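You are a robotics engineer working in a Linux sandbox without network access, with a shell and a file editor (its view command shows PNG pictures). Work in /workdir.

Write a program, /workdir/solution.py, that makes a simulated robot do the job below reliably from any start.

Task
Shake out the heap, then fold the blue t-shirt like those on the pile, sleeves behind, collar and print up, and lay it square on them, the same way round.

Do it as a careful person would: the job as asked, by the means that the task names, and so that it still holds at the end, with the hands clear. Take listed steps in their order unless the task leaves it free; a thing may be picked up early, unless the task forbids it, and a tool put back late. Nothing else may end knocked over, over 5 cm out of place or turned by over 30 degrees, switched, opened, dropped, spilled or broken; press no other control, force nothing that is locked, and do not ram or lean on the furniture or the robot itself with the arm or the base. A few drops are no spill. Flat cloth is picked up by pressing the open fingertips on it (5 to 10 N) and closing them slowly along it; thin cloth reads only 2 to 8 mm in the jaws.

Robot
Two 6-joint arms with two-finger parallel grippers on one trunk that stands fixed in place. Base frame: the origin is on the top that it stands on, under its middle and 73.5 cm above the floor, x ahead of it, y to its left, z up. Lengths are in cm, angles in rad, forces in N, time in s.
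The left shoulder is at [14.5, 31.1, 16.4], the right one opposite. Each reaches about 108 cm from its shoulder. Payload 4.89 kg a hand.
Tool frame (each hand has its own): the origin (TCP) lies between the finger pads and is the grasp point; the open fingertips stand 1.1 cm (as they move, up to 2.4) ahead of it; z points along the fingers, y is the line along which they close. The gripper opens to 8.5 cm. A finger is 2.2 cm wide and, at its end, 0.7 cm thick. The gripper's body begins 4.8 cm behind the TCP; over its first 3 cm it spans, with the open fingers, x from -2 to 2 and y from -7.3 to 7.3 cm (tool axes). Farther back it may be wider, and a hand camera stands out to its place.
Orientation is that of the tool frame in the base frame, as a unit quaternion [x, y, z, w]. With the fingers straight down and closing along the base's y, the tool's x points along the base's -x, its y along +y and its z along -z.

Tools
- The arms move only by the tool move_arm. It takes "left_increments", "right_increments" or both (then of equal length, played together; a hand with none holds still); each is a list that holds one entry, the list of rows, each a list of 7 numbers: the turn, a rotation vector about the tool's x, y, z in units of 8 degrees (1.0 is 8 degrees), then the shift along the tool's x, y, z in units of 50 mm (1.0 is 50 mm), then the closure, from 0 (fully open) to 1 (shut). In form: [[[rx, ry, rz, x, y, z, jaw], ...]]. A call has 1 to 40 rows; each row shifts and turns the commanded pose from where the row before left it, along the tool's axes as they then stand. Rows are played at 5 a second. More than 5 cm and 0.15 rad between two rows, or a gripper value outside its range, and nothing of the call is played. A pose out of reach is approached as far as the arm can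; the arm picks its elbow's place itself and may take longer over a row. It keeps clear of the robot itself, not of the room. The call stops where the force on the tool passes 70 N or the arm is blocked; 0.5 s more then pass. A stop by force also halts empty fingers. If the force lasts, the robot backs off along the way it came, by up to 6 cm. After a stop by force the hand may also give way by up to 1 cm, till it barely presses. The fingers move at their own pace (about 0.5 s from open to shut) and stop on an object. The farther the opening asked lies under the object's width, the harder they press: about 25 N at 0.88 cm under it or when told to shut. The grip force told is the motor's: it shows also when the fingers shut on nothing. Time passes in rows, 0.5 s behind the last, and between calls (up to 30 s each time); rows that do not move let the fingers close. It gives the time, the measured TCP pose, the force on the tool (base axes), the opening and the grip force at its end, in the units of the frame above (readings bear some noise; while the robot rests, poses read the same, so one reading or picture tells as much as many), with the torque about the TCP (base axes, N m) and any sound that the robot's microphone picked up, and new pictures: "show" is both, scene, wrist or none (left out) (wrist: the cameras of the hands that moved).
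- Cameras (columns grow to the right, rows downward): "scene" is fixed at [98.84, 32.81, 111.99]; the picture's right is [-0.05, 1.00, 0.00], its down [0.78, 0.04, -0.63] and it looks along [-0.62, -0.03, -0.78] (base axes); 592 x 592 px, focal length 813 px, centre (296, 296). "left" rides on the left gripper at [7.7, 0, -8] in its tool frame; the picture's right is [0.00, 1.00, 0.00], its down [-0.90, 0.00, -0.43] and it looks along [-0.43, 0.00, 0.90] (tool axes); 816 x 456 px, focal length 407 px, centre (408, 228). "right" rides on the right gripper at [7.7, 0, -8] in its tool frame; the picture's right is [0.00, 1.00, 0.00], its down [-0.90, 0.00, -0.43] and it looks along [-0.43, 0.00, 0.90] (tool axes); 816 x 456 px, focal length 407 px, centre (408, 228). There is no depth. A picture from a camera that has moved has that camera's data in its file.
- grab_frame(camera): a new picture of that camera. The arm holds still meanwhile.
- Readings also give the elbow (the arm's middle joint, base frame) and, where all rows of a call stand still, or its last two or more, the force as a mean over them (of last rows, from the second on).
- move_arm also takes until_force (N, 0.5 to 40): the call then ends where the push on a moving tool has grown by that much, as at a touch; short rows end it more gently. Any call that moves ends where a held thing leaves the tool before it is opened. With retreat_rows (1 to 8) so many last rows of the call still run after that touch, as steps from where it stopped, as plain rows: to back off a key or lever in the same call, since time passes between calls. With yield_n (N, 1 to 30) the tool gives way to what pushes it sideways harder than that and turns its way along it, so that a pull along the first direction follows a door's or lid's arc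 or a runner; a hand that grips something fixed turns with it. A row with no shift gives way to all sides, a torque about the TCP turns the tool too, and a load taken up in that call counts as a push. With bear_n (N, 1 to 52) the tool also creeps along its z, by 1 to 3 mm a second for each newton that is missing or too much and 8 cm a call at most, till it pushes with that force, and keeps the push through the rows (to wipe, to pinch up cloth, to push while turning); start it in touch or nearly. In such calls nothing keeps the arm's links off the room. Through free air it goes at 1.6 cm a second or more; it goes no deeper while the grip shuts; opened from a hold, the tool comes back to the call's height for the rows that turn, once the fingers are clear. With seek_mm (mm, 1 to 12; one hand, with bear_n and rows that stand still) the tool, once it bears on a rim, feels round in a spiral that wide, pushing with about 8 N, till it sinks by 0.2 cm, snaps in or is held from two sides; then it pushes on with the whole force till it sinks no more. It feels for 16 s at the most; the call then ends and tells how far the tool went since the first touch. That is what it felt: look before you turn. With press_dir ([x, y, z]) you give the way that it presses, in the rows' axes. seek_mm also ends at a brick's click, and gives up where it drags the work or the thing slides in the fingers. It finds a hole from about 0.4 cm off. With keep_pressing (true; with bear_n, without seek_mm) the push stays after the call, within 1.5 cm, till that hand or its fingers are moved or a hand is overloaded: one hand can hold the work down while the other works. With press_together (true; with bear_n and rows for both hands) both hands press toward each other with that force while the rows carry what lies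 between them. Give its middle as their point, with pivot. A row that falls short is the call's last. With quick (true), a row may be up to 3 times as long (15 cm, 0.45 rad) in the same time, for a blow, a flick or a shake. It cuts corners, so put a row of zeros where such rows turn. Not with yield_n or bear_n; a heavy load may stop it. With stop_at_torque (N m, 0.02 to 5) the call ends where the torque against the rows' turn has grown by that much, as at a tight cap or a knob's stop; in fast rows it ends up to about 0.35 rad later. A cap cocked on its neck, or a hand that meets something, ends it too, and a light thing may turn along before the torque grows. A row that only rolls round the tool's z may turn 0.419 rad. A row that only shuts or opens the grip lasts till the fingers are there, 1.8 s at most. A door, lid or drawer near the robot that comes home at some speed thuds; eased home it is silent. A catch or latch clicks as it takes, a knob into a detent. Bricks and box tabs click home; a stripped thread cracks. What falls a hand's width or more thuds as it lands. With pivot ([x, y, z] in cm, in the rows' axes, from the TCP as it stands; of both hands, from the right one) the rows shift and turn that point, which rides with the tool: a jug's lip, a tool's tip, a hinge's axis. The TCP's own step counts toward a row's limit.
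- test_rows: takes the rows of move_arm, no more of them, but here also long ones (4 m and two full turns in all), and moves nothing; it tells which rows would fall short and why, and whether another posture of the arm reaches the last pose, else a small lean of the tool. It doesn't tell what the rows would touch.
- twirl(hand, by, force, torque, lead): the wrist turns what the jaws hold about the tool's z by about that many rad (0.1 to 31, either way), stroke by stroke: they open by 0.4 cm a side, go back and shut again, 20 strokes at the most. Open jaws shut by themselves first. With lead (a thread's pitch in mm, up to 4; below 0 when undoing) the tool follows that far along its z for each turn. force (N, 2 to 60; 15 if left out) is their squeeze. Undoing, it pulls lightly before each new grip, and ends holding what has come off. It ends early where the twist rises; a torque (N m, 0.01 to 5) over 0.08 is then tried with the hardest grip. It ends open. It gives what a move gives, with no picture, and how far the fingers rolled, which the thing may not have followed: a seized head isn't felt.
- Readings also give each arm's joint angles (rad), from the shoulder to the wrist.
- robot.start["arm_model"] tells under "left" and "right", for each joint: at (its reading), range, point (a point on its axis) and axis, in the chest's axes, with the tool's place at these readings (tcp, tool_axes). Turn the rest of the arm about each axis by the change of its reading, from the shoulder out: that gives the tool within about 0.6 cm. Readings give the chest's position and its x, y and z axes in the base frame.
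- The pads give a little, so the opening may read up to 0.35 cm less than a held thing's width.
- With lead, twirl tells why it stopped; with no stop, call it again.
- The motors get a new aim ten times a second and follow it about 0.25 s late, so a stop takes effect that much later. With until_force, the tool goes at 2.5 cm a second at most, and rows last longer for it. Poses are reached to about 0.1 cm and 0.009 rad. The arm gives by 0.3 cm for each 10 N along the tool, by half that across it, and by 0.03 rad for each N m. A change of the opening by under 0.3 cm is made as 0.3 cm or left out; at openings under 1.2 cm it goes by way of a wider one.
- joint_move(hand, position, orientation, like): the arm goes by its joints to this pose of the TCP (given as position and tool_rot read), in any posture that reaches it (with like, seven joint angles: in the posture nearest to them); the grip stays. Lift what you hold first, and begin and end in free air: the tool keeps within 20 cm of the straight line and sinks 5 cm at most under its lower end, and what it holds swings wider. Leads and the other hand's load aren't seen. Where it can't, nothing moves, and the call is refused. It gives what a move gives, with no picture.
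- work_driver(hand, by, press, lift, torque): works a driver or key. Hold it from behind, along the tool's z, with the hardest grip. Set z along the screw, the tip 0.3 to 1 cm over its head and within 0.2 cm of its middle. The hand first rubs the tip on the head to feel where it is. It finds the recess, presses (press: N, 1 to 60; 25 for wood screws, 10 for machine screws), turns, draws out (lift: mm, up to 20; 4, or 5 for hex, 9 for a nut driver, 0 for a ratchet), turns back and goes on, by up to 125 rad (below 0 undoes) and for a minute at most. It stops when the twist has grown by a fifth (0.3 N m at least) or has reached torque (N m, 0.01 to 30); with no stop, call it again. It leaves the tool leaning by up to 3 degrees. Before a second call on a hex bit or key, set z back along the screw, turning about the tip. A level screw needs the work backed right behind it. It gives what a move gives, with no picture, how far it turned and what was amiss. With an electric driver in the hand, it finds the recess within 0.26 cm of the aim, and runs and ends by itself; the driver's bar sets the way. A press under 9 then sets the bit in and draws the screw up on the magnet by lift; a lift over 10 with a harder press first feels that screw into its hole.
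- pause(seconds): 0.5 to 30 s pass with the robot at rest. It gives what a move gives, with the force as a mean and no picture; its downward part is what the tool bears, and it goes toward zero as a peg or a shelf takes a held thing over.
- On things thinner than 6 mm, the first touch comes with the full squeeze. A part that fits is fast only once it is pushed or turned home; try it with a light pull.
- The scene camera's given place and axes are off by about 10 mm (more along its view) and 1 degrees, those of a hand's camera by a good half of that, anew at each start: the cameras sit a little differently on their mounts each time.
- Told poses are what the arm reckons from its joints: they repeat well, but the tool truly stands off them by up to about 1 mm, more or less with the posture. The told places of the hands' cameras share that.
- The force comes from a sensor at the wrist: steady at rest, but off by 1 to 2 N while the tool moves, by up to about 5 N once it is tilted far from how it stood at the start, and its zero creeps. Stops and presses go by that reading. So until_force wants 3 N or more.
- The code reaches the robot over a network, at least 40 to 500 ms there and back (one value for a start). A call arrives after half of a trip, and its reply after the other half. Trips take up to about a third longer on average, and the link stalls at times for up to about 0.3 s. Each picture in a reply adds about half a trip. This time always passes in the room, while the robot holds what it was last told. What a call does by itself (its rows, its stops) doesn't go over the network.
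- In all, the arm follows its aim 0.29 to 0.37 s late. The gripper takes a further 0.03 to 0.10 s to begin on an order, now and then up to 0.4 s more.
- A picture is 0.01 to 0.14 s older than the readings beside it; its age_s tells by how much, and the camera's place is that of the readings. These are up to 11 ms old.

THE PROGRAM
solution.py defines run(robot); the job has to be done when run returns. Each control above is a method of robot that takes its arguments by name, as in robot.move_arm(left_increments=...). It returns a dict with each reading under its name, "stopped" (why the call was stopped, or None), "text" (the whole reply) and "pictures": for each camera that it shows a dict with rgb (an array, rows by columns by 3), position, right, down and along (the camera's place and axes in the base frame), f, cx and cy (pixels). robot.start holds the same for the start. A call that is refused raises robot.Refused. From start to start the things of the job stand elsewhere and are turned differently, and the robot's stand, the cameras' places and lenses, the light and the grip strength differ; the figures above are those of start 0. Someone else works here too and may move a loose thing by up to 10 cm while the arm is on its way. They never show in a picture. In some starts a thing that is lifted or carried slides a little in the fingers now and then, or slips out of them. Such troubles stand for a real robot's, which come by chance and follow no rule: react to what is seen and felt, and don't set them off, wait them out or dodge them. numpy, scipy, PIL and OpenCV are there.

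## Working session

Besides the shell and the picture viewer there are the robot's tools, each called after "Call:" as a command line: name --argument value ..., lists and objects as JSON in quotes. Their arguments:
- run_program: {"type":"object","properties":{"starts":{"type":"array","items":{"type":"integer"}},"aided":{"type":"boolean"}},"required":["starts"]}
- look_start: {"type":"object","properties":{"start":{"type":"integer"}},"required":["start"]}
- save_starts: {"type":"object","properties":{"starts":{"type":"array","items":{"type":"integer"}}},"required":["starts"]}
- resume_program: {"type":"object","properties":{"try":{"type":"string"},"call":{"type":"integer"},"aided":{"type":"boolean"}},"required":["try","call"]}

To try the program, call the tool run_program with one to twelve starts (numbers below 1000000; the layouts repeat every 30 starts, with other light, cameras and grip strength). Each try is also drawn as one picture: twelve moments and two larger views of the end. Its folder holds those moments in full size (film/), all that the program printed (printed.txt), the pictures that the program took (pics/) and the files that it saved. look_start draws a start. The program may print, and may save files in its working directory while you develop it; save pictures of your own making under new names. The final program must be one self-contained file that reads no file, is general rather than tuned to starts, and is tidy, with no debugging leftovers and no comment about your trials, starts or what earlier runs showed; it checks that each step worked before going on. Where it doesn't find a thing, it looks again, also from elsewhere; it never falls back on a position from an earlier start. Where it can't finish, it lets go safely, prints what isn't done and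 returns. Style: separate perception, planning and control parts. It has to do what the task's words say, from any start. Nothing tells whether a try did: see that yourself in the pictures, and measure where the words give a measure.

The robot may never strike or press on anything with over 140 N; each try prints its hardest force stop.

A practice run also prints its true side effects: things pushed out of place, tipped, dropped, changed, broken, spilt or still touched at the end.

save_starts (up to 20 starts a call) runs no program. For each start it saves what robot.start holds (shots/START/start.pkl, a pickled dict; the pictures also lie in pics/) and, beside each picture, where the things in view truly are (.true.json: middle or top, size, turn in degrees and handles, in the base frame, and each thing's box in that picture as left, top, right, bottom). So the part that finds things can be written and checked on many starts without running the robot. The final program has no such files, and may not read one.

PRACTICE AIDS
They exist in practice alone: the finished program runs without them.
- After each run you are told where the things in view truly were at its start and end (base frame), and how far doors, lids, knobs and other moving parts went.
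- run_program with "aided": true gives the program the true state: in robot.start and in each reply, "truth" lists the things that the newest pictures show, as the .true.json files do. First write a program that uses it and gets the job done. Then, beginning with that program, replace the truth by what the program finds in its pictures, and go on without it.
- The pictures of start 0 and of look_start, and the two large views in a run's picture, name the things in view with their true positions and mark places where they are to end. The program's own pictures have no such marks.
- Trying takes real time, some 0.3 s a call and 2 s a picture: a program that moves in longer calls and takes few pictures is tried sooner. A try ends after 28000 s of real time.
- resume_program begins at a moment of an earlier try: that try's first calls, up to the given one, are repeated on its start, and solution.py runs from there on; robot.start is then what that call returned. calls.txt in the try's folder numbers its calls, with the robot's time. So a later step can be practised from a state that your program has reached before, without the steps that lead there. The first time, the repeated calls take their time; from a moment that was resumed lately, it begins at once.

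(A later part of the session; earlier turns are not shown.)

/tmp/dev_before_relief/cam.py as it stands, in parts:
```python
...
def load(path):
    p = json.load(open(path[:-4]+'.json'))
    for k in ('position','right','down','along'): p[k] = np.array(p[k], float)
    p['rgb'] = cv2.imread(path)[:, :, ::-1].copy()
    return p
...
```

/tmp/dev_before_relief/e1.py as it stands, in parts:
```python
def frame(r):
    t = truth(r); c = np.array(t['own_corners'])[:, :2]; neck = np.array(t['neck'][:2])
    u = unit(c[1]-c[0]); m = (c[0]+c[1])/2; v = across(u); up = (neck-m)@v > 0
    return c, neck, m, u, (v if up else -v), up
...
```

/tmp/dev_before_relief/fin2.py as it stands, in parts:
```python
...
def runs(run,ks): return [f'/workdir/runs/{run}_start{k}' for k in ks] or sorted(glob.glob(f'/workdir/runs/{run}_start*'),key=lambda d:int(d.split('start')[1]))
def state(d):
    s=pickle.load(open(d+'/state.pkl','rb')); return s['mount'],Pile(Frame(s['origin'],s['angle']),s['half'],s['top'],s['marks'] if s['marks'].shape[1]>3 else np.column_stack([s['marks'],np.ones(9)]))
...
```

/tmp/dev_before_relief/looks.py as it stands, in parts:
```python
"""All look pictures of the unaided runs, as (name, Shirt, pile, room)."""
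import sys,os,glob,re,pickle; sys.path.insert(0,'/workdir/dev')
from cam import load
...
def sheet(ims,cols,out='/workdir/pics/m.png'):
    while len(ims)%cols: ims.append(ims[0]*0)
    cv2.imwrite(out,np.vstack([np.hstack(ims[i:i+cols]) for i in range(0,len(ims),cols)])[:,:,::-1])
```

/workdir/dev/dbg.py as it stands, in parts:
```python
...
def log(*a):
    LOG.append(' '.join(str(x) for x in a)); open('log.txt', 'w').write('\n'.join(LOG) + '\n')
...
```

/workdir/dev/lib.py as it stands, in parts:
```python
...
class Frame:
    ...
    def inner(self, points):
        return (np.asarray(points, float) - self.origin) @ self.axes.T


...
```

Call:
run_program --starts '[30,31,34,35,38,39,41,43,54,56,50,57]' --aided true

```text
start 30: the program ran to its end; ended at 789 s after 327 calls; force stops 0; side effects: none; picture: runs/023_start30/film.png
truly, at the start (base frame, cm): blue t-shirt middle [25.3, 23.1, 3.0], its own corners (two of the hem, then the upper outer ends) [[24.5, 30.2, 0.2], [25.1, 24.7, 0.1], [15.1, 19.5, 0.1], [32.8, 29.1, 0.1]], the middle of its top edge [22.6, 14.5, 0.4], 20% lying open; folded blue t-shirt middle [29.4, -18.4, 3.7], turned 68.0 degrees; folded blue t-shirt middle [28.5, -18.8, 1.6], turned 66.0 degrees; small grey board middle [28.7, -18.7, 0.3], turned 67.0 degrees
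truly, at the end (base frame, cm): blue t-shirt middle [38.6, 16.0, 0.6], its own corners (two of the hem, then the upper outer ends) [[17.6, 2.1, 0.4], [19.4, 31.8, 0.3], [50.0, 38.9, 1.3], [46.6, -9.2, 1.0]], the middle of its top edge [45.6, 13.9, 0.6], 78% lying open; folded blue t-shirt middle [29.4, -18.5, 3.7], turned 68.0 degrees; folded blue t-shirt middle [28.5, -18.9, 1.6], turned 65.0 degrees; small grey board middle [28.8, -18.7, 0.3], turned 67.0 degrees
shirt shaken out
shirt turned
shirt laid flat
shirt halved
shirt stacked
check: None
forced: folding it again
shirt trailed out
shirt shaken out
shirt laid flat
shirt shaken out
shirt shaken out
shirt laid flat
shirt shaken out
shirt shaken out
shirt laid flat
shirt shaken out
shirt shaken out
shirt laid flat
shirt shaken out
shirt shaken out
Not done: the shirt is not folded on the pile

start 31: the program ran to its end; ended at 597 s after 258 calls; force stops 0; side effects: none; picture: runs/023_start31/film.png
truly, at the start (base frame, cm): blue t-shirt middle [25.3, 23.1, 3.0], its own corners (two of the hem, then the upper outer ends) [[24.5, 30.2, 0.2], [25.1, 24.7, 0.1], [15.1, 19.5, 0.1], [32.8, 29.1, 0.1]], the middle of its top edge [22.6, 14.5, 0.4], 20% lying open; folded blue t-shirt middle [34.3, -25.3, 3.7], turned 78.0 degrees; folded blue t-shirt middle [33.3, -25.1, 1.6], turned 75.0 degrees; small grey board middle [33.7, -25.6, 0.3], turned 76.0 degrees
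truly, at the end (base frame, cm): blue t-shirt middle [34.2, -25.4, 5.8], its own corners (two of the hem, then the upper outer ends) [[25.6, -23.5, 4.9], [27.5, -19.2, 4.9], [31.6, -27.0, 5.8], [32.0, -21.2, 4.9]], the middle of its top edge [23.6, -22.4, 5.3], 29% lying open; folded blue t-shirt middle [34.3, -25.2, 3.7], turned 78.0 degrees; folded blue t-shirt middle [33.3, -25.1, 1.6], turned 75.0 degrees; small grey board middle [33.7, -25.6, 0.3], turned 76.0 degrees
shirt shaken out
shirt turned
shirt laid flat
shirt halved
shirt stacked
check: None
forced: folding it again
shirt trailed out
shirt shaken out
shirt shaken out
shirt shaken out
shirt turned
shirt laid flat
shirt halved
shirt stacked
check: None

start 34: the program ran to its end; ended at 780 s after 317 calls; force stops 0; side effects: none; picture: runs/023_start34/film.png
truly, at the start (base frame, cm): blue t-shirt middle [25.3, 23.1, 3.0], its own corners (two of the hem, then the upper outer ends) [[24.5, 30.2, 0.2], [25.1, 24.7, 0.1], [15.1, 19.5, 0.1], [32.8, 29.1, 0.1]], the middle of its top edge [22.6, 14.5, 0.4], 20% lying open; folded blue t-shirt middle [28.8, -14.2, 3.7], turned 105.0 degrees; folded blue t-shirt middle [27.8, -15.4, 1.6], turned 103.0 degrees; small grey board middle [28.4, -14.7, 0.3], turned 104.0 degrees
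truly, at the end (base frame, cm): blue t-shirt middle [39.3, 21.0, 0.7], its own corners (two of the hem, then the upper outer ends) [[29.4, 4.3, 0.2], [29.5, 36.3, 1.0], [35.6, 38.4, 0.1], [35.5, 4.3, 0.4]], the middle of its top edge [28.1, 21.5, 0.4], 52% lying open; folded blue t-shirt middle [28.7, -14.2, 3.7], turned 105.0 degrees; folded blue t-shirt middle [27.8, -15.4, 1.6], turned 103.0 degrees; small grey board middle [28.4, -14.7, 0.3], turned 104.0 degrees
shirt shaken out
shirt turned
shirt laid flat
shirt halved
shirt stacked
check: it bulges
it bulges: folding it again
shirt trailed out
setback: a pinch came up empty
shirt shaken out
shirt turned
shirt laid flat
shirt shaken out
shirt shaken out
shirt shaken out
shirt laid flat
shirt shaken out
shirt shaken out
shirt turned
shirt laid flat
shirt halved
Not done: the shirt is not folded on the pile

start 35: the program ran to its end; ended at 581 s after 250 calls; force stops 0; side effects: none; picture: runs/023_start35/film.png
truly, at the start (base frame, cm): blue t-shirt middle [25.3, 23.1, 3.0], its own corners (two of the hem, then the upper outer ends) [[24.5, 30.2, 0.2], [25.1, 24.7, 0.1], [15.1, 19.5, 0.1], [32.8, 29.1, 0.1]], the middle of its top edge [22.6, 14.5, 0.4], 20% lying open; folded blue t-shirt middle [31.8, -22.2, 3.7], turned 106.0 degrees
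truly, at the end (base frame, cm): blue t-shirt middle [31.7, -22.1, 5.9], its own corners (two of the hem, then the upper outer ends) [[21.6, -25.4, 4.9], [21.3, -20.6, 4.9], [32.8, -25.7, 5.9], [28.1, -18.6, 4.9]], the middle of its top edge [21.5, -24.9, 5.6], 28% lying open; folded blue t-shirt middle [31.8, -22.3, 3.7], turned 106.0 degrees; folded blue t-shirt middle [30.8, -23.4, 1.6], turned 103.0 degrees; small grey board middle [31.5, -22.8, 0.3], turned 105.0 degrees
shirt shaken out
shirt turned
shirt laid flat
shirt halved
shirt stacked
check: None
forced: folding it again
shirt trailed out
setback: a pinch came up empty
shirt shaken out
shirt turned
shirt laid flat
shirt halved
shirt stacked
check: it bulges
Not done: the shirt is on the pile, but it bulges

start 38: the program ran to its end; ended at 581 s after 244 calls; force stops 0; side effects: none; picture: runs/023_start38/film.png
truly, at the start (base frame, cm): blue t-shirt middle [22.7, 24.9, 3.0], its own corners (two of the hem, then the upper outer ends) [[23.5, 17.8, 0.2], [22.9, 23.3, 0.1], [32.9, 28.5, 0.1], [15.2, 18.9, 0.1]], the middle of its top edge [25.4, 33.5, 0.4], 20% lying open; folded blue t-shirt middle [30.8, -24.3, 3.7], turned 78.0 degrees; folded blue t-shirt middle [29.8, -24.2, 1.6], turned 75.0 degrees; small grey board middle [30.2, -24.6, 0.3], turned 77.0 degrees
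truly, at the end (base frame, cm): blue t-shirt middle [31.3, -24.5, 5.9], its own corners (two of the hem, then the upper outer ends) [[21.5, -21.7, 4.9], [23.0, -20.3, 4.9], [30.6, -26.1, 6.0], [30.9, -21.9, 4.9]], the middle of its top edge [20.4, -22.9, 5.6], 28% lying open; folded blue t-shirt middle [30.8, -24.3, 3.7], turned 78.0 degrees; folded blue t-shirt middle [29.8, -24.1, 1.6], turned 76.0 degrees; small grey board middle [30.2, -24.6, 0.3], turned 77.0 degrees
shirt shaken out
shirt turned
shirt laid flat
shirt halved
shirt stacked
check: it bulges
it bulges: folding it again
shirt trailed out
shirt shaken out
shirt turned
shirt laid flat
shirt halved
shirt stacked
check: None

start 39: the program ran to its end; ended at 580 s after 280 calls; force stops 0; side effects: none; picture: runs/023_start39/film.png
truly, at the start (base frame, cm): blue t-shirt middle [25.3, 23.1, 3.0], its own corners (two of the hem, then the upper outer ends) [[24.5, 30.2, 0.2], [25.1, 24.7, 0.1], [15.1, 19.5, 0.1], [32.8, 29.1, 0.1]], the middle of its top edge [22.6, 14.5, 0.4], 20% lying open; folded blue t-shirt middle [30.2, -15.3, 3.7], turned 110.0 degrees; folded blue t-shirt middle [29.3, -16.2, 1.6], turned 107.0 degrees; small grey board middle [29.8, -15.9, 0.3], turned 109.0 degrees
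truly, at the end (base frame, cm): blue t-shirt middle [29.7, -15.6, 5.9], its own corners (two of the hem, then the upper outer ends) [[21.9, -15.7, 4.9], [19.0, -12.7, 5.6], [29.1, -19.0, 6.1], [25.6, -14.3, 4.9]], the middle of its top edge [19.5, -19.0, 5.1], 29% lying open; folded blue t-shirt middle [30.0, -15.5, 3.7], turned 109.0 degrees; folded blue t-shirt middle [29.2, -16.3, 1.6], turned 108.0 degrees; small grey board middle [29.8, -15.9, 0.3], turned 109.0 degrees
shirt shaken out
shirt turned
shirt laid flat
shirt halved
shirt stacked
check: it bulges
it bulges: folding it again
shirt trailed out
shirt shaken out
shirt shaken out
shirt laid flat
shirt shaken out
shirt shaken out
shirt laid flat
shirt halved
shirt stacked
check: None

start 41: the program ran to its end; ended at 804 s after 327 calls; force stops 0; side effects: none; picture: runs/023_start41/film.png
truly, at the start (base frame, cm): blue t-shirt middle [22.7, 24.9, 3.0], its own corners (two of the hem, then the upper outer ends) [[23.5, 17.8, 0.2], [22.9, 23.3, 0.1], [32.9, 28.5, 0.1], [15.2, 18.9, 0.1]], the middle of its top edge [25.4, 33.5, 0.4], 20% lying open; folded blue t-shirt middle [31.8, -21.8, 3.7], turned 95.0 degrees
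truly, at the end (base frame, cm): blue t-shirt middle [38.6, 11.8, 0.7], its own corners (two of the hem, then the upper outer ends) [[21.2, 26.2, 0.2], [25.9, 0.7, 0.1], [42.9, -6.3, 1.4], [49.4, 34.1, 2.1]], the middle of its top edge [45.5, 8.7, 0.7], 72% lying open; folded blue t-shirt middle [31.8, -21.7, 3.7], turned 95.0 degrees; folded blue t-shirt middle [30.6, -22.4, 1.6], turned 92.0 degrees; small grey board middle [31.4, -22.2, 0.3], turned 93.0 degrees
shirt shaken out
shirt turned
shirt laid flat
shirt halved
shirt stacked
check: it bulges
it bulges: folding it again
shirt trailed out
shirt shaken out
shirt shaken out
setback: no clear path
shirt shaken out
shirt laid flat
shirt shaken out
shirt shaken out
shirt shaken out
setback: a pinch came up empty
shirt shaken out
shirt shaken out
shirt shaken out
shirt shaken out
Not done: the shirt is not folded on the pile

start 43: the program ran to its end; ended at 524 s after 244 calls; force stops 0; side effects: none; picture: runs/023_start43/film.png
truly, at the start (base frame, cm): blue t-shirt middle [22.7, 24.9, 3.0], its own corners (two of the hem, then the upper outer ends) [[23.5, 17.8, 0.2], [22.9, 23.3, 0.1], [32.9, 28.5, 0.1], [15.2, 18.9, 0.1]], the middle of its top edge [25.4, 33.5, 0.4], 20% lying open; folded blue t-shirt middle [33.4, -18.7, 3.7], turned 96.0 degrees
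truly, at the end (base frame, cm): blue t-shirt middle [33.1, -18.4, 5.9], its own corners (two of the hem, then the upper outer ends) [[23.6, -20.2, 5.0], [23.7, -16.3, 4.9], [32.3, -21.0, 5.8], [28.8, -14.6, 4.9]], the middle of its top edge [22.2, -20.0, 5.1], 28% lying open; folded blue t-shirt middle [33.1, -18.5, 3.7], turned 97.0 degrees; folded blue t-shirt middle [32.0, -19.5, 1.6], turned 95.0 degrees; small grey board middle [32.7, -19.0, 0.3], turned 96.0 degrees
shirt shaken out
shirt turned
shirt laid flat
shirt halved
shirt stacked
check: None
forced: folding it again
shirt trailed out
shirt shaken out
shirt turned
shirt laid flat
shirt halved
shirt stacked
check: None

start 54: the program ran to its end; ended at 610 s after 264 calls; force stops 1, the hardest at 70 N; side effects: none; picture: runs/023_start54/film.png
truly, at the start (base frame, cm): blue t-shirt middle [22.7, 24.9, 3.0], its own corners (two of the hem, then the upper outer ends) [[23.5, 17.8, 0.2], [22.9, 23.3, 0.1], [32.9, 28.5, 0.1], [15.2, 18.9, 0.1]], the middle of its top edge [25.4, 33.5, 0.4], 20% lying open; folded blue t-shirt middle [28.2, -19.0, 3.7], turned 89.0 degrees
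truly, at the end (base frame, cm): blue t-shirt middle [28.4, -19.1, 5.9], its own corners (two of the hem, then the upper outer ends) [[19.8, -18.7, 4.9], [18.9, -15.7, 4.9], [26.1, -21.5, 6.1], [26.9, -16.0, 4.8]], the middle of its top edge [17.6, -20.5, 5.2], 28% lying open; folded blue t-shirt middle [28.2, -19.0, 3.7], turned 89.0 degrees; folded blue t-shirt middle [27.2, -19.2, 1.6], turned 87.0 degrees; small grey board middle [27.7, -19.5, 0.3], turned 88.0 degrees
shirt shaken out
shirt turned
shirt laid flat
shirt halved
shirt stacked
check: None
forced: folding it again
shirt trailed out
shirt shaken out
shirt shaken out
shirt shaken out
shirt laid flat
shirt halved
shirt stacked
check: None

start 56: the program ran to its end; ended at 747 s after 362 calls; force stops 0; side effects: none; picture: runs/023_start56/film.png
truly, at the start (base frame, cm): blue t-shirt middle [25.3, 23.1, 3.0], its own corners (two of the hem, then the upper outer ends) [[24.5, 30.2, 0.2], [25.1, 24.7, 0.1], [15.1, 19.5, 0.1], [32.8, 29.1, 0.1]], the middle of its top edge [22.6, 14.5, 0.4], 20% lying open; folded blue t-shirt middle [29.3, -16.1, 3.7], turned 98.0 degrees; folded blue t-shirt middle [28.2, -17.1, 1.6], turned 95.0 degrees; small grey board middle [28.9, -16.6, 0.3], turned 97.0 degrees
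truly, at the end (base frame, cm): blue t-shirt middle [29.2, -15.7, 6.2], its own corners (two of the hem, then the upper outer ends) [[22.0, -14.9, 4.9], [19.0, -13.9, 4.9], [28.5, -19.9, 7.4], [26.6, -13.3, 5.0]], the middle of its top edge [18.3, -18.6, 5.1], 26% lying open; folded blue t-shirt middle [29.3, -16.1, 3.7], turned 98.0 degrees; folded blue t-shirt middle [28.1, -17.1, 1.6], turned 95.0 degrees; small grey board middle [28.9, -16.6, 0.3], turned 97.0 degrees
shirt shaken out
shirt turned
shirt laid flat
shirt halved
shirt stacked
check: None
forced: folding it again
shirt trailed out
shirt shaken out
shirt shaken out
shirt laid flat
shirt shaken out
shirt shaken out
shirt laid flat
shirt shaken out
shirt laid flat
shirt shaken out
shirt shaken out
shirt laid flat
shirt halved
shirt stacked
check: it bulges
Not done: the shirt is on the pile, but it bulges

start 50: the program ran to its end; ended at 249 s after 113 calls; force stops 0; side effects: none; picture: runs/023_start50/film.png
truly, at the start (base frame, cm): blue t-shirt middle [30.3, 3.1, 3.0], its own corners (two of the hem, then the upper outer ends) [[29.5, 10.2, 0.2], [30.1, 4.7, 0.1], [20.1, -0.5, 0.1], [37.8, 9.1, 0.1]], the middle of its top edge [27.6, -5.5, 0.4], 20% lying open
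truly, at the end (base frame, cm): blue t-shirt middle [35.4, -46.5, 6.1], its own corners (two of the hem, then the upper outer ends) [[26.0, -45.4, 4.9], [29.4, -38.4, 5.3], [33.1, -47.2, 5.5], [35.7, -44.7, 4.9]], the middle of its top edge [24.6, -44.5, 5.6], 28% lying open; folded blue t-shirt middle [34.5, -46.8, 3.7], turned 76.0 degrees; folded blue t-shirt middle [33.6, -46.8, 1.6], turned 73.0 degrees; small grey board middle [33.9, -47.1, 0.3], turned 74.0 degrees
shirt shaken out
shirt turned
shirt laid flat
shirt halved
shirt stacked
check: it bulges
it bulges: folding it again
setback: no clear way for the hands
setback: the left hand fell short (stopped in row 10 (left hand): the arm was blocked (forearm on something outside); the commanded pose is now the measured one)
setback: no clear way for the hands
setback: no clear way for the hands
setback: no clear way for the hands
setback: no clear way for the hands
setback: no clear way for the hands
setback: no clear way for the hands
setback: no clear way for the hands
Not done: no clear way for the hands

start 57: the program ran to its end; ended at 246 s after 109 calls; force stops 0; side effects: none; picture: runs/023_start57/film.png
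truly, at the start (base frame, cm): blue t-shirt middle [27.7, 4.9, 3.0], its own corners (two of the hem, then the upper outer ends) [[28.5, -2.2, 0.2], [27.9, 3.3, 0.1], [37.9, 8.5, 0.1], [20.2, -1.1, 0.1]], the middle of its top edge [30.4, 13.5, 0.4], 20% lying open; folded blue t-shirt middle [35.0, -41.3, 3.7], turned 120.0 degrees; folded blue t-shirt middle [34.4, -41.8, 1.6], turned 117.0 degrees
truly, at the end (base frame, cm): blue t-shirt middle [35.4, -40.9, 6.3], its own corners (two of the hem, then the upper outer ends) [[28.4, -42.6, 4.9], [28.0, -39.1, 5.4], [34.7, -43.5, 5.6], [34.2, -39.0, 4.9]], the middle of its top edge [25.9, -47.8, 5.1], 27% lying open; folded blue t-shirt middle [35.1, -41.2, 3.7], turned 121.0 degrees; folded blue t-shirt middle [34.5, -41.7, 1.6], turned 118.0 degrees; small grey board middle [34.8, -41.9, 0.3], turned 119.0 degrees
shirt shaken out
shirt laid flat
shirt halved
shirt stacked
check: it bulges
it bulges: folding it again
setback: no clear way for the hands
setback: no clear way for the hands
setback: the left hand fell short (stopped in row 9 (left hand): the arm was blocked; the commanded pose is now the measured one)
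setback: no clear way for the hands
setback: no clear way for the hands
setback: no clear way for the hands
setback: no clear way for the hands
setback: no clear way for the hands
setback: no clear way for the hands
Not done: no clear way for the hands
```

```bash
cd /workdir; python3 dev/rel.py 023 s0tro && echo ok; for k in 30 31 34 35 38 39 41 43 50 54 56 57; do echo $k $(grep -B1 "INSPECT" runs/023_start$k/log.txt | grep -o "top [0-9.]*$\|INSPECT.*" | cut -c1-70 | tr '\n' ' '); done
```

```text
ok
30 top 8.4 INSPECT 0 [[6.4, -7.0], [-4.2, 2.0], [4.0, 4.6]] None top 7.6 INSPECT 1 [] None
31 top 8.6 INSPECT 0 [[6.4, -5.4]] None top 7.7 INSPECT 1 [] None top 8.5 INSPECT 2 [[5.8, -7.0], [-2.8, -0.6], [8.0, -1.8]] None top 7.8 INSPECT 3 [] None
34 top 10.1 INSPECT 0 [[1.8, -5.2], [-1.6, -0.0], [-7.2, -5.4]] it bulges top 9.2 INSPECT 1 [[0.8, -7.0], [-0.2, -1.8], [8.0, -1.8]] it bulges
35 top 9.7 INSPECT 0 [[8.5, -4.5], [-1.3, -3.9]] it bulges top 8.7 INSPECT 1 [[4.7, -5.9], [-3.7, -6.1]] None top 10.0 INSPECT 2 [[6.1, -6.1], [8.1, -0.9], [7.9, 6.7]] it bulges top 8.9 INSPECT 3 [[8.7, -6.9]] it bulges
38 top 10.5 INSPECT 0 [[-0.7, -4.4], [4.3, 0.8], [7.5, -7.0]] it bulges top 9.0 INSPECT 1 [[-2.7, -5.0], [3.3, 0.2], [5.5, -7.0]] it bulges top 8.9 INSPECT 2 [[3.3, -6.4], [7.9, -1.2], [-5.9, -7.0]] it bulges top 8.3 INSPECT 3 [[4.3, -4.2]] None
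39 top 10.1 INSPECT 0 [[5.5, -5.8], [-2.9, -7.0], [7.7, -0.6]] it bulges top 8.9 INSPECT 1 [[4.5, -5.8], [7.5, 7.0]] it bulges top 8.3 INSPECT 2 [[2.9, -6.2], [-1.5, -1.0]] None top 7.8 INSPECT 3 [] None
41 top 9.6 INSPECT 0 [[5.0, -4.0], [-3.6, -4.4], [-2.2, 1.2]] it bulges top 9.0 INSPECT 1 [[0.2, -4.2], [8.4, -4.0], [-1.6, 1.0]] it bulges
43 top 9.3 INSPECT 0 [[1.2, -5.3], [7.0, -0.1], [-7.2, -6.9]] it bulges top 8.5 INSPECT 1 [[2.2, -4.9]] None top 9.1 INSPECT 2 [[2.2, -6.5], [-2.0, -1.3], [6.2, -1.3]] it bulges top 8.3 INSPECT 3 [[2.4, -6.9], [7.6, 6.9]] None
50 top 9.8 INSPECT 0 [[7.3, -7.3], [-1.1, -7.5], [8.3, -2.1]] it bulges top 9.8 INSPECT 1 [[7.5, -7.1], [-1.3, -7.5], [-0.7, -2.3]] it bulges
54 top 8.9 INSPECT 0 [[-2.7, -3.1], [5.5, -5.5], [5.5, -0.3]] it sticks out top 8.3 INSPECT 1 [[-1.7, -3.3], [6.5, -5.9], [-2.3, 1.9]] None top 8.8 INSPECT 2 [[5.9, -5.3], [-3.9, -3.7], [-3.7, 1.5]] it bulges top 8.0 INSPECT 3 [[3.7, -4.1], [-5.3, -5.5]] None
56 top 9.4 INSPECT 0 [[3.6, -6.6], [-1.0, -1.4], [8.6, -1.4]] it bulges top 8.6 INSPECT 1 [[-1.0, -3.8], [7.2, -4.8]] None top 9.6 INSPECT 2 [[1.4, -5.6], [-7.0, -4.8], [-5.2, 0.4]] it bulges top 8.9 INSPECT 3 [[-0.0, -4.6], [8.2, -5.0], [1.4, 0.6]] it bulges
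57 top 10.1 INSPECT 0 [[6.3, -5.6], [-4.1, -6.0], [6.7, -0.4]] it bulges top 9.7 INSPECT 1 [[6.3, -5.6], [-4.5, -6.0], [-4.1, 6.6]] it bulges
```

View /workdir/pics/m.png

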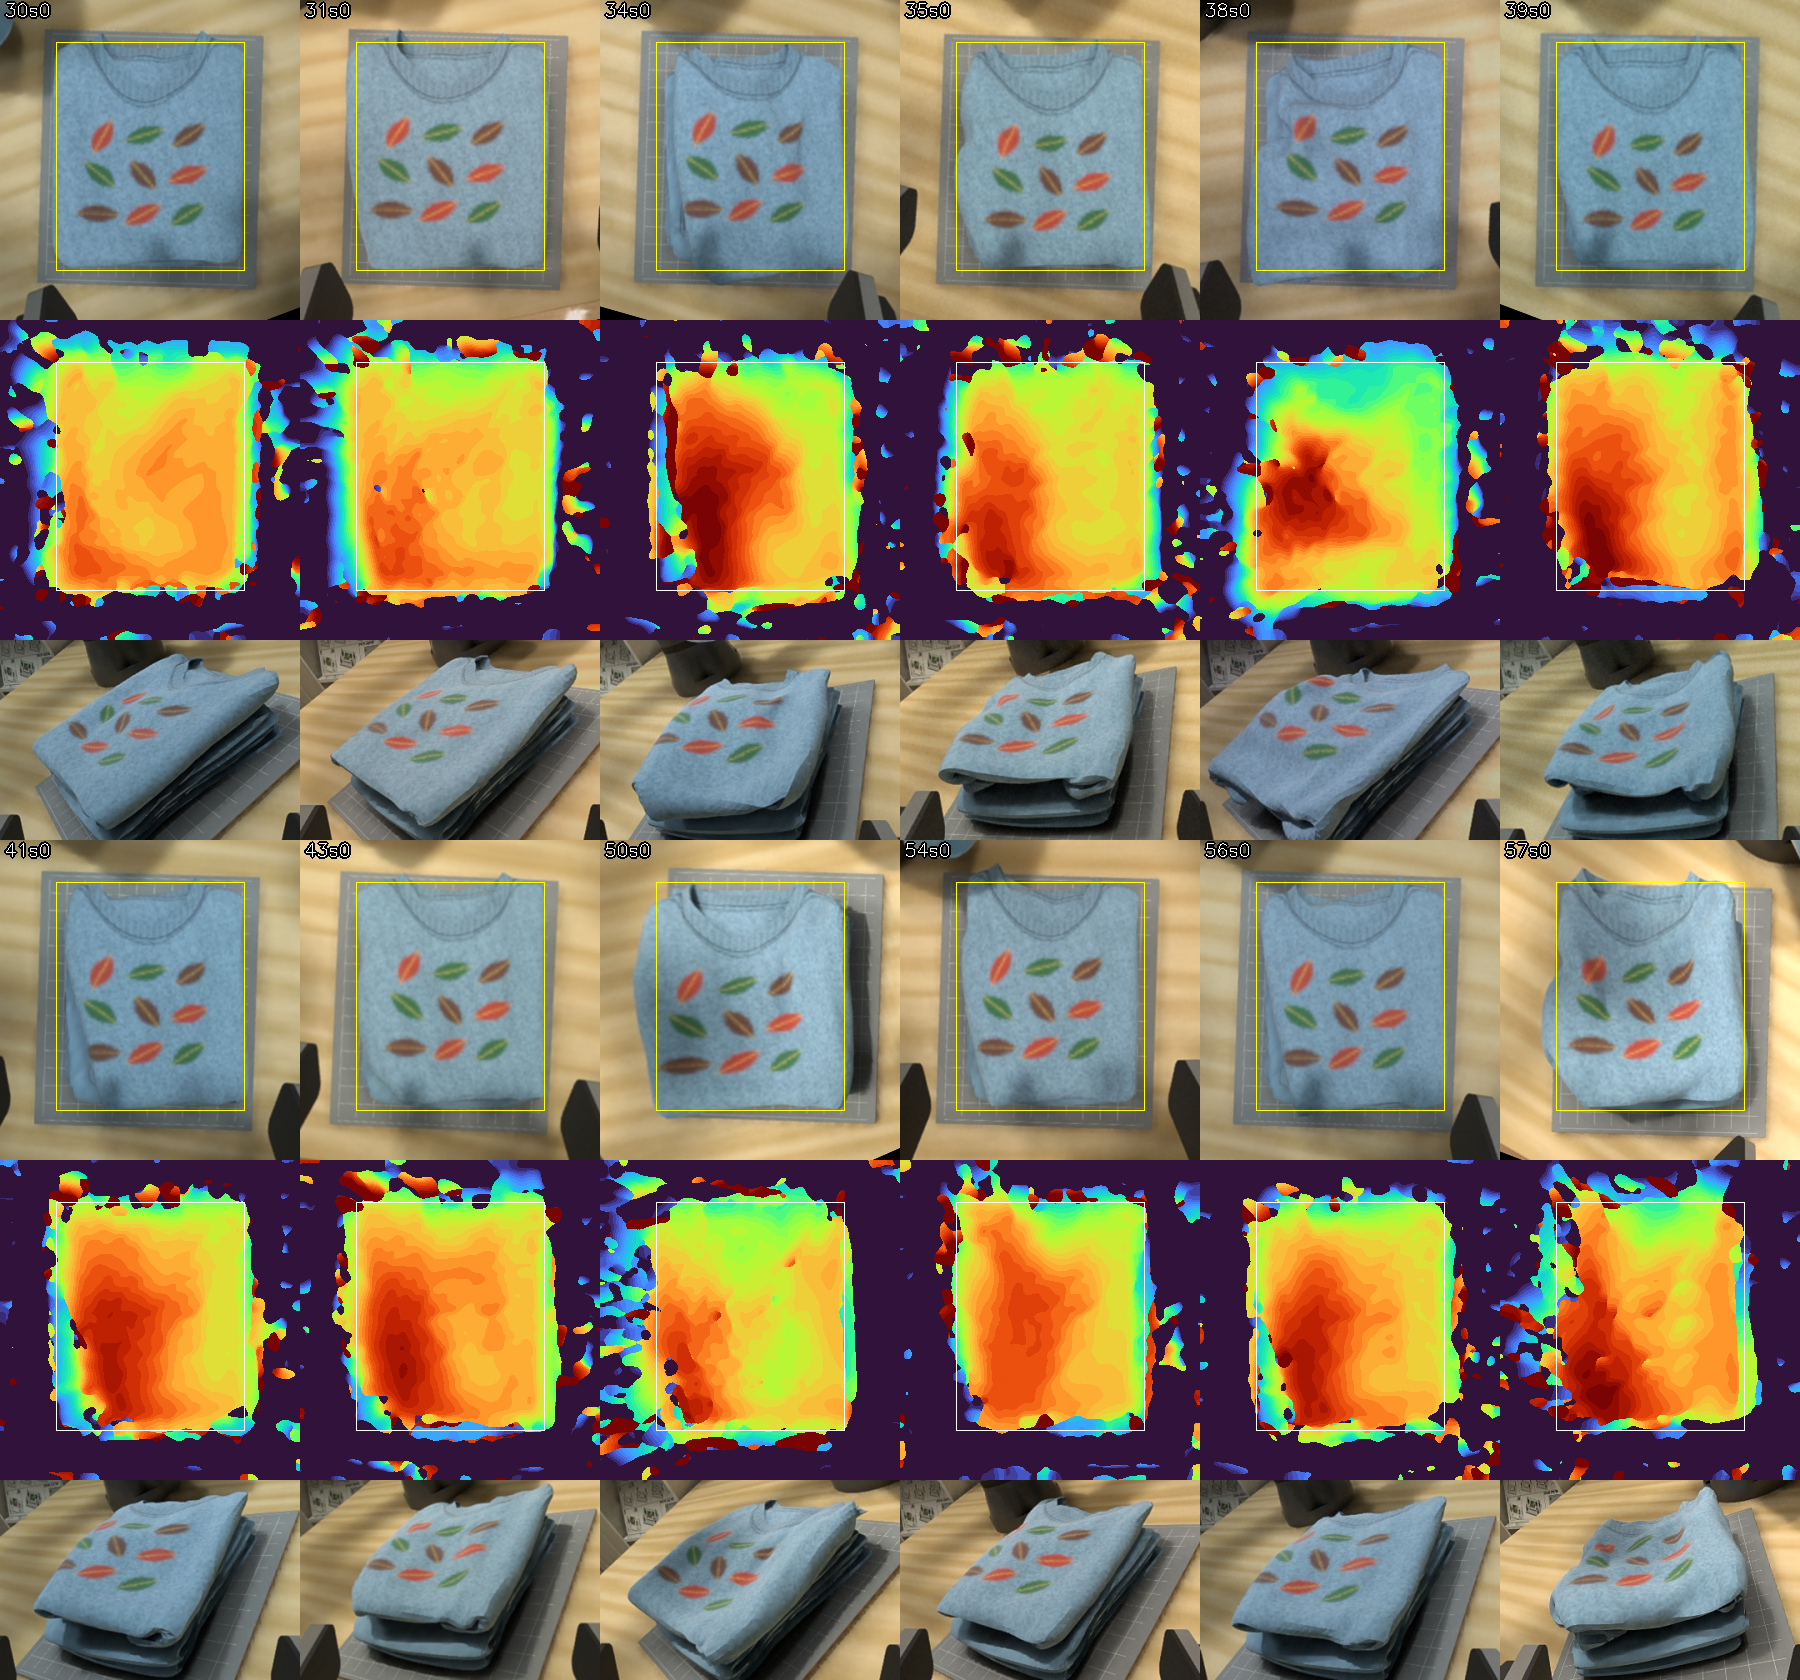

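```bash
cd /workdir; python3 - <<'E'
import sys; sys.path.insert(0,'dev')
from looks import *
from fin2 import runs
for d in runs('022',[]):
    mount,pile=state(d); L=open(d+'/log.txt').read().split('\n'); out=d[-2:]
    for i,l in enumerate(L):
        if re.match('SNAP (a2|a4|b2|b4|c2|c4)',l):
            o=[x for x in L[i-4:i] if 'own' in x]
            if not o: out+=' | -'; continue
            m=re.match(r'\s*own (\[\[.*\]\]) neck .* top (.*)',o[-1]); c=np.array(eval(m[1])); v=pile.frame.inner(c[:,:2])[:,1]
            out+=f" | {l[5:7]} {v[0]:5.1f} {v[2]:5.1f}"+(f" t{m[2]}" if l[6]=='4' else '')
    print(out)
for d in runs('023',[]):
    mount,pile=state(d); L=open(d+'/log.txt').read().split('\n'); i=[i for i,l in enumerate(L) if l.startswith('INSPECT')][0]
    m=re.match(r'\s*own (\[\[.*\]\]) neck .* top (.*)',L[i-1]); c=np.array(eval(m[1])); print(d[-2:],pile.frame.inner(c[:,:2]).round(1).tolist(),c[:,2],m[2])
E
python3 - <<'E'
import sys; sys.path.insert(0,'/workdir/dev')
from looks import *
from fin2 import runs
ims=[]
for d in runs('022',[33,36,46,49]):
    for t in ('a0','a1','a2','b2','c2'):
        m=pickle.load(open(f'{d}/x_{t}_hand.pkl','rb'))['rgb'][0:456,130:690].astype('f4'); m=cv2.resize(np.clip(m*230/np.percentile(m[...,2],97),0,255).astype('u1'),None,fx=0.68,fy=0.68,interpolation=cv2.INTER_AREA)
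        cv2.putText(m,d[-2:]+t,(3,14),0,0.5,(0,0,0),3);cv2.putText(m,d[-2:]+t,(3,14),0,0.5,(255,255,255),1); ims.append(m)
sheet(ims,5); print('ok')
E
```

```text
33 | a2  -0.8  -6.1 | a4  -0.9  -1.6 t9.0 | b2  -1.8 -11.1 | b4  -1.8  -4.5 t8.6 | c2  -1.5  -9.4 | c4  -1.6  -6.1 t7.9
36 | a2   0.1  -8.2 | a4   0.3  -3.5 t9.5 | b2  -1.2 -11.3 | b4  -1.1  -4.0 t9.1 | c2  -1.5  -9.9 | c4  -1.7  -5.9 t8.7
45 | a2  -1.5  -6.1 | a4  -1.5  -1.1 t8.2 | b2  -1.3 -10.8 | b4  -1.3  -4.3 t8.4 | c2  -2.1  -8.9 | c4  -2.1  -5.5 t9.0
46 | a2  -1.1  -7.2 | a4  -1.0  -2.7 t8.1 | b2  -0.8 -10.6 | b4  -0.8  -4.0 t8.2 | c2  -1.9  -9.2 | c4  -1.9  -4.8 t7.8
47 | a2  -1.4  -7.4 | a4  -1.8  -3.0 t9.5 | b2  -1.5 -11.4 | b4  -1.4  -4.4 t8.7 | c2  -1.9  -9.4 | c4  -2.0  -5.2 t8.6
48 | a2  -0.3  -7.1 | a4   0.0  -3.3 t8.7 | b2  -0.8 -10.6 | b4  -0.6  -4.6 t8.8 | c2  -1.3  -8.7 | c4  -1.2  -6.4 t9.5
49 | a2  -0.1  -7.0 | a4  -0.1  -3.6 t9.9 | b2  -2.1 -11.1 | b4  -1.5  -4.4 t9.7 | c2  -0.5  -9.1 | c4  -0.6  -5.6 t9.3
50 | a2  -1.9  -8.8 | a4  -1.4  -3.0 t9.2 | b2  -3.4 -13.4 | b4  -3.8  -3.4 t8.8 | c2  -3.0 -10.2 | c4  -3.1  -4.5 t8.0
51 | a2  -0.1  -6.9 | a4  -0.2  -3.0 t8.5 | b2  -1.2 -10.9 | b4  -1.1  -4.8 t8.2 | c2  -2.1  -9.3 | c4  -2.1  -6.2 t7.6
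52 | a2  -2.5  -5.9 | a4  -2.0  -1.5 t8.1 | b2  -2.5 -10.6 | b4  -2.3  -4.2 t8.1 | c2  -3.0  -8.1 | c4  -3.1  -4.9 t7.7
53 | a2  -2.3  -6.0 | a4  -2.0  -3.7 t8.9 | b2  -2.0 -10.7 | b4  -1.9  -4.8 t8.5 | c2  -2.5  -9.2 | c4  -2.5  -5.9 t8.1
57 | a2  -0.8  -7.6 | a4  -0.6  -3.0 t9.7 | b2  -1.2 -11.8 | b4  -0.3  -3.6 t9.5 | c2  -1.6  -9.6 | c4  -1.6  -4.6 t8.1
30 [[-8.0, 1.4], [-9.9, 4.5], [-1.6, -1.2], [-2.3, 4.1]] [4.9 5.  5.9 4.9] 8.4
31 [[-8.4, 0.1], [-9.6, 3.3], [-2.3, -3.1], [-3.5, 3.5]] [4.9 4.9 5.7 4.9] 8.6
34 [[-5.7, 5.4], [-8.2, 2.7], [-1.2, -2.7], [-2.1, 1.8]] [4.9 5.3 8.2 4.8] 10.1
35 [[-9.5, 1.4], [-9.2, 3.1], [-0.2, -2.9], [0.1, 3.2]] [4.9 4.9 7.1 4.8] 9.7
38 [[-0.7, 1.7], [3.3, -3.4], [-0.9, -1.5], [-2.6, 4.2]] [5.4 5.6 7.1 4.9] 10.5
39 [[-11.6, 0.6], [-9.0, 5.1], [0.1, -1.9], [-1.4, 3.0]] [4.9 5.  6.9 4.8] 10.1
41 [[-8.6, 2.6], [-9.6, 3.2], [-0.9, -1.9], [-3.1, 4.4]] [4.9 4.9 7.8 4.9] 9.6
43 [[-8.7, 1.6], [-9.9, 3.4], [-2.1, -3.7], [-2.1, 2.3]] [4.9 4.9 7.  4.9] 9.3
50 [[-8.8, -0.8], [-7.2, 6.7], [-1.5, -1.0], [0.4, 2.2]] [4.9 5.3 6.  4.9] 9.8
54 [[-9.0, 2.0], [-10.1, 2.5], [-2.8, -3.6], [-2.9, 4.6]] [4.9 4.9 7.3 4.8] 8.9
56 [[-8.5, 1.3], [-9.7, 2.8], [-1.3, -2.2], [-1.3, 4.2]] [5.2 4.9 7.1 4.9] 9.4
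57 [[-6.9, 2.2], [-5.4, 5.5], [-2.1, -1.8], [-0.0, 2.5]] [4.9 5.5 5.7 4.9] 10.1Traceback (most recent call last):
  File "<stdin>", line 7, in <module>
FileNotFoundError: [Errno 2] No such file or directory: '/workdir/runs/022_start33/x_b2_hand.pkl'
```

```bash
cd /workdir; for k in 50 57; do sed -n '/INSPECT 1/,$p' runs/023_start$k/log.txt | grep -v "own \[" | sed -E 's/ wall=[0-9]+//; s/F\[[^]]*\] //g' | cut -c1-190 | head -12; echo; done; grep "passed its limit" -B3 runs/023_start54/log.txt | grep -v "own \[" | cut -c1-250; grep -c . runs/023_start54/log.txt; grep -n "passed its" runs/023_start54/log.txt | cut -c1-10
```

```text
INSPECT 1 [[7.5, -7.1], [-1.3, -7.5], [-0.7, -2.3]] it bulges
#98 move_arm 4 [] t=216.2 | [54.8, -25.0, 18.4] w2.48 g0.1 | [44.0, -64.6, 54.3] w2.44 g0.0
#99 move_arm 10 ['quick'] t=220.3 | [45.6, 37.0, 47.1] w3.0 g0.0 | [44.0, -64.6, 54.3] w2.44 g0.1 STOP stopped in row 10 (left hand): the arm was blocked (forearm on something outside); the 
#100 move_arm 4 [] t=222.2 | [45.8, 37.1, 53.0] w2.48 g0.0 | [44.0, -64.6, 60.3] w2.44 g0.0
#101 move_arm 4 [] t=224.1 | [46.0, 37.1, 59.0] w2.48 g0.0 | [44.0, -64.6, 66.4] w2.44 g0.0
#102 move_arm 4 [] t=225.9 | [46.1, 37.2, 61.0] w2.48 g0.0 | [44.0, -64.5, 67.6] w2.44 g0.0 SHORT right: row 3 (row 3: joint 3 at its end (1 is at the shoulder); short by 0.8 cm and 0.0 rad)
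#103 move_arm 4 [] t=227.6 | [46.2, 37.1, 63.0] w2.48 g0.1 | [43.9, -64.4, 67.6] w2.44 g0.0 SHORT right: row 3 (row 3: joint 3 at its end (1 is at the shoulder); short by 1.9 cm and 0.0 rad)
#104 move_arm 4 [] t=229.3 | [46.3, 37.2, 65.0] w2.48 g0.1 | [43.9, -64.4, 67.6] w2.44 g0.0 SHORT right: row 3 (row 3: joint 3 at its end (1 is at the shoulder); short by 1.9 cm and 0.0 rad)
#105 move_arm 4 [] t=231.1 | [46.4, 37.3, 67.1] w2.48 g0.1 | [43.8, -64.4, 67.7] w2.44 g0.3 SHORT right: row 3 (row 3: joint 3 at its end (1 is at the shoulder); short by 1.9 cm and 0.0 rad)
#106 move_arm 4 [] t=232.8 | [46.4, 37.2, 67.9] w2.48 g0.1 | [43.8, -64.4, 67.8] w2.44 g0.0 SHORT left : row 3 (row 3: joint 3 at its end (1 is at the shoulder); short by 1.1 cm and 0.0 rad)
#107 move_arm 3 ['quick'] t=235.0 | [44.1, 39.7, 49.5] w3.0 g0.1 | [43.8, -64.4, 67.7] w2.44 g0.0 STOP stopped in row 3 (left hand): the arm was blocked; the commanded pose is now the measur
#108 move_arm 9 ['quick'] t=238.3 | [44.1, 39.7, 49.5] w3.0 g0.0 | [34.9, -46.6, 11.4] w2.96 g0.1

INSPECT 1 [[6.3, -5.6], [-4.5, -6.0], [-4.1, 6.6]] it bulges
#94 move_arm 4 [] t=208.7 | [55.3, -21.2, 18.4] w2.47 g0.0 | [44.0, -59.1, 54.3] w2.55 g0.0
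#95 move_arm 4 [] t=210.9 | [58.3, -18.7, 21.1] w2.47 g0.2 | [44.0, -59.1, 60.3] w2.55 g0.1
#96 move_arm 9 ['quick'] t=214.9 | [46.4, 36.9, 46.8] w2.99 g0.0 | [44.0, -59.0, 60.3] w2.55 g0.1 STOP stopped in row 9 (left hand): the arm was blocked; the commanded pose is now the measur
#97 move_arm 4 [] t=216.9 | [46.5, 36.9, 52.8] w2.47 g0.1 | [44.0, -59.0, 66.2] w2.55 g0.1
#98 move_arm 4 [] t=219.4 | [46.8, 37.0, 58.8] w2.47 g0.0 | [44.0, -59.0, 68.6] w2.55 g0.1 SHORT right: row 4 (row 4: joint 3 at its end (1 is at the shoulder); short by 3.8 cm and 0.0 rad)
#99 move_arm 4 [] t=221.3 | [46.9, 37.0, 60.7] w2.47 g0.1 | [44.0, -59.0, 68.6] w2.55 g0.0 SHORT right: row 3 (row 3: joint 3 at its end (1 is at the shoulder); short by 2.0 cm and 0.0 rad)
#100 move_arm 4 [] t=223.2 | [46.9, 37.0, 62.8] w2.47 g0.1 | [43.9, -59.0, 68.6] w2.55 g0.1 SHORT right: row 3 (row 3: joint 3 at its end (1 is at the shoulder); short by 2.0 cm and 0.0 rad)
#101 move_arm 4 [] t=225.1 | [47.1, 37.1, 64.8] w2.47 g0.0 | [43.9, -59.0, 68.7] w2.55 g0.0 SHORT right: row 3 (row 3: joint 3 at its end (1 is at the shoulder); short by 2.0 cm and 0.0 rad)
#102 move_arm 4 [] t=227.1 | [47.2, 37.2, 66.8] w2.47 g0.0 | [43.8, -59.0, 68.7] w2.55 g0.1 SHORT right: row 3 (row 3: joint 3 at its end (1 is at the shoulder); short by 2.0 cm and 0.0 rad)
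#103 move_arm 4 [] t=228.9 | [47.1, 37.2, 67.6] w2.47 g0.0 | [43.9, -59.0, 68.7] w2.55 g0.1 SHORT left : row 3 (row 3: joint 3 at its end (1 is at the shoulder); short by 1.2 cm and 0.0 rad)
#104 move_arm 4 ['quick'] t=232.4 | [44.0, 38.5, 48.5] w2.99 g0.0 | [43.8, -58.9, 68.8] w2.55 g0.0 STOP stopped in row 4 (left hand): the arm was blocked (forearm on something outside); the 

HOLD {'right': ([32.6, 29.2], 36, [0.0, 0.0]), 'left': ([15.6, 17.0], 36, [16.0, 12.0])}
#18 move_arm 14 ['quick'] t=29.2 wall=45 | [14.9, 16.6, 6.2] F[0.8, 0.1, 0.6] w3.04 g0.0 | [32.6, 29.1, 6.3] F[0.1, 0.6, 0.0] w3.01 g0.0
#19 move_arm 2 [] t=30.7 wall=51 | [15.0, 16.6, 2.6] F[0.9, 0.9, 1.2] w3.04 g0.0 | [32.6, 29.2, 2.8] F[0.0, 0.4, 0.6] w3.01 g0.2
#20 move_arm 10 ['bear_n'] t=32.2 wall=66 | [15.0, 16.5, 2.7] F[-5.0, 1.0, 15.5] w1.73 g0.4 | [32.6, 29.3, 2.7] F[-0.7, 1.3, 2.4] w1.73 g0.2 STOP stopped in row 3 (left hand): the force on the tool passed its limit at 70 N (the readings are from afte
376
37:#20 mov
```

```bash
cd /workdir; grep -h ROOM runs/023_start5[07]/log.txt runs/023_start30/log.txt; cat > dev/seq2.py <<'E'
#!/usr/bin/env python3
"""seq2.py run first n starts: the see pictures"""
import sys,glob,cv2,numpy as np
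run,first,n=sys.argv[1],int(sys.argv[2]),int(sys.argv[3]); rows=[]
for k in sys.argv[4:]:
    fs=sorted(glob.glob(f'/workdir/runs/{run}_start{k}/see*.png'))[first-1:]; ims=[]
    for f in fs:
        m=cv2.resize(cv2.imread(f),(272,238),interpolation=cv2.INTER_AREA); t=f'{k}.{f[-6:-4]}'; cv2.putText(m,t,(3,14),0,0.5,(0,0,0),3);cv2.putText(m,t,(3,14),0,0.5,(255,255,255),1); ims.append(m)
    while len(ims)%n: ims.append(ims[0]*0)
    rows+=[np.hstack(ims[i:i+n]) for i in range(0,len(ims),n)]
cv2.imwrite('/workdir/pics/m.png',np.vstack(rows)); print('ok')
E
python3 dev/seq2.py 023 6 7 30 34 41
```

```text
ROOM Room(front=57.4, left=53.8, back=-24.0)
ROOM Room(front=57.6, left=53.0, back=-24.0)
ROOM Room(front=52.8, left=73.19999999999999, back=-24.0)
ok
```

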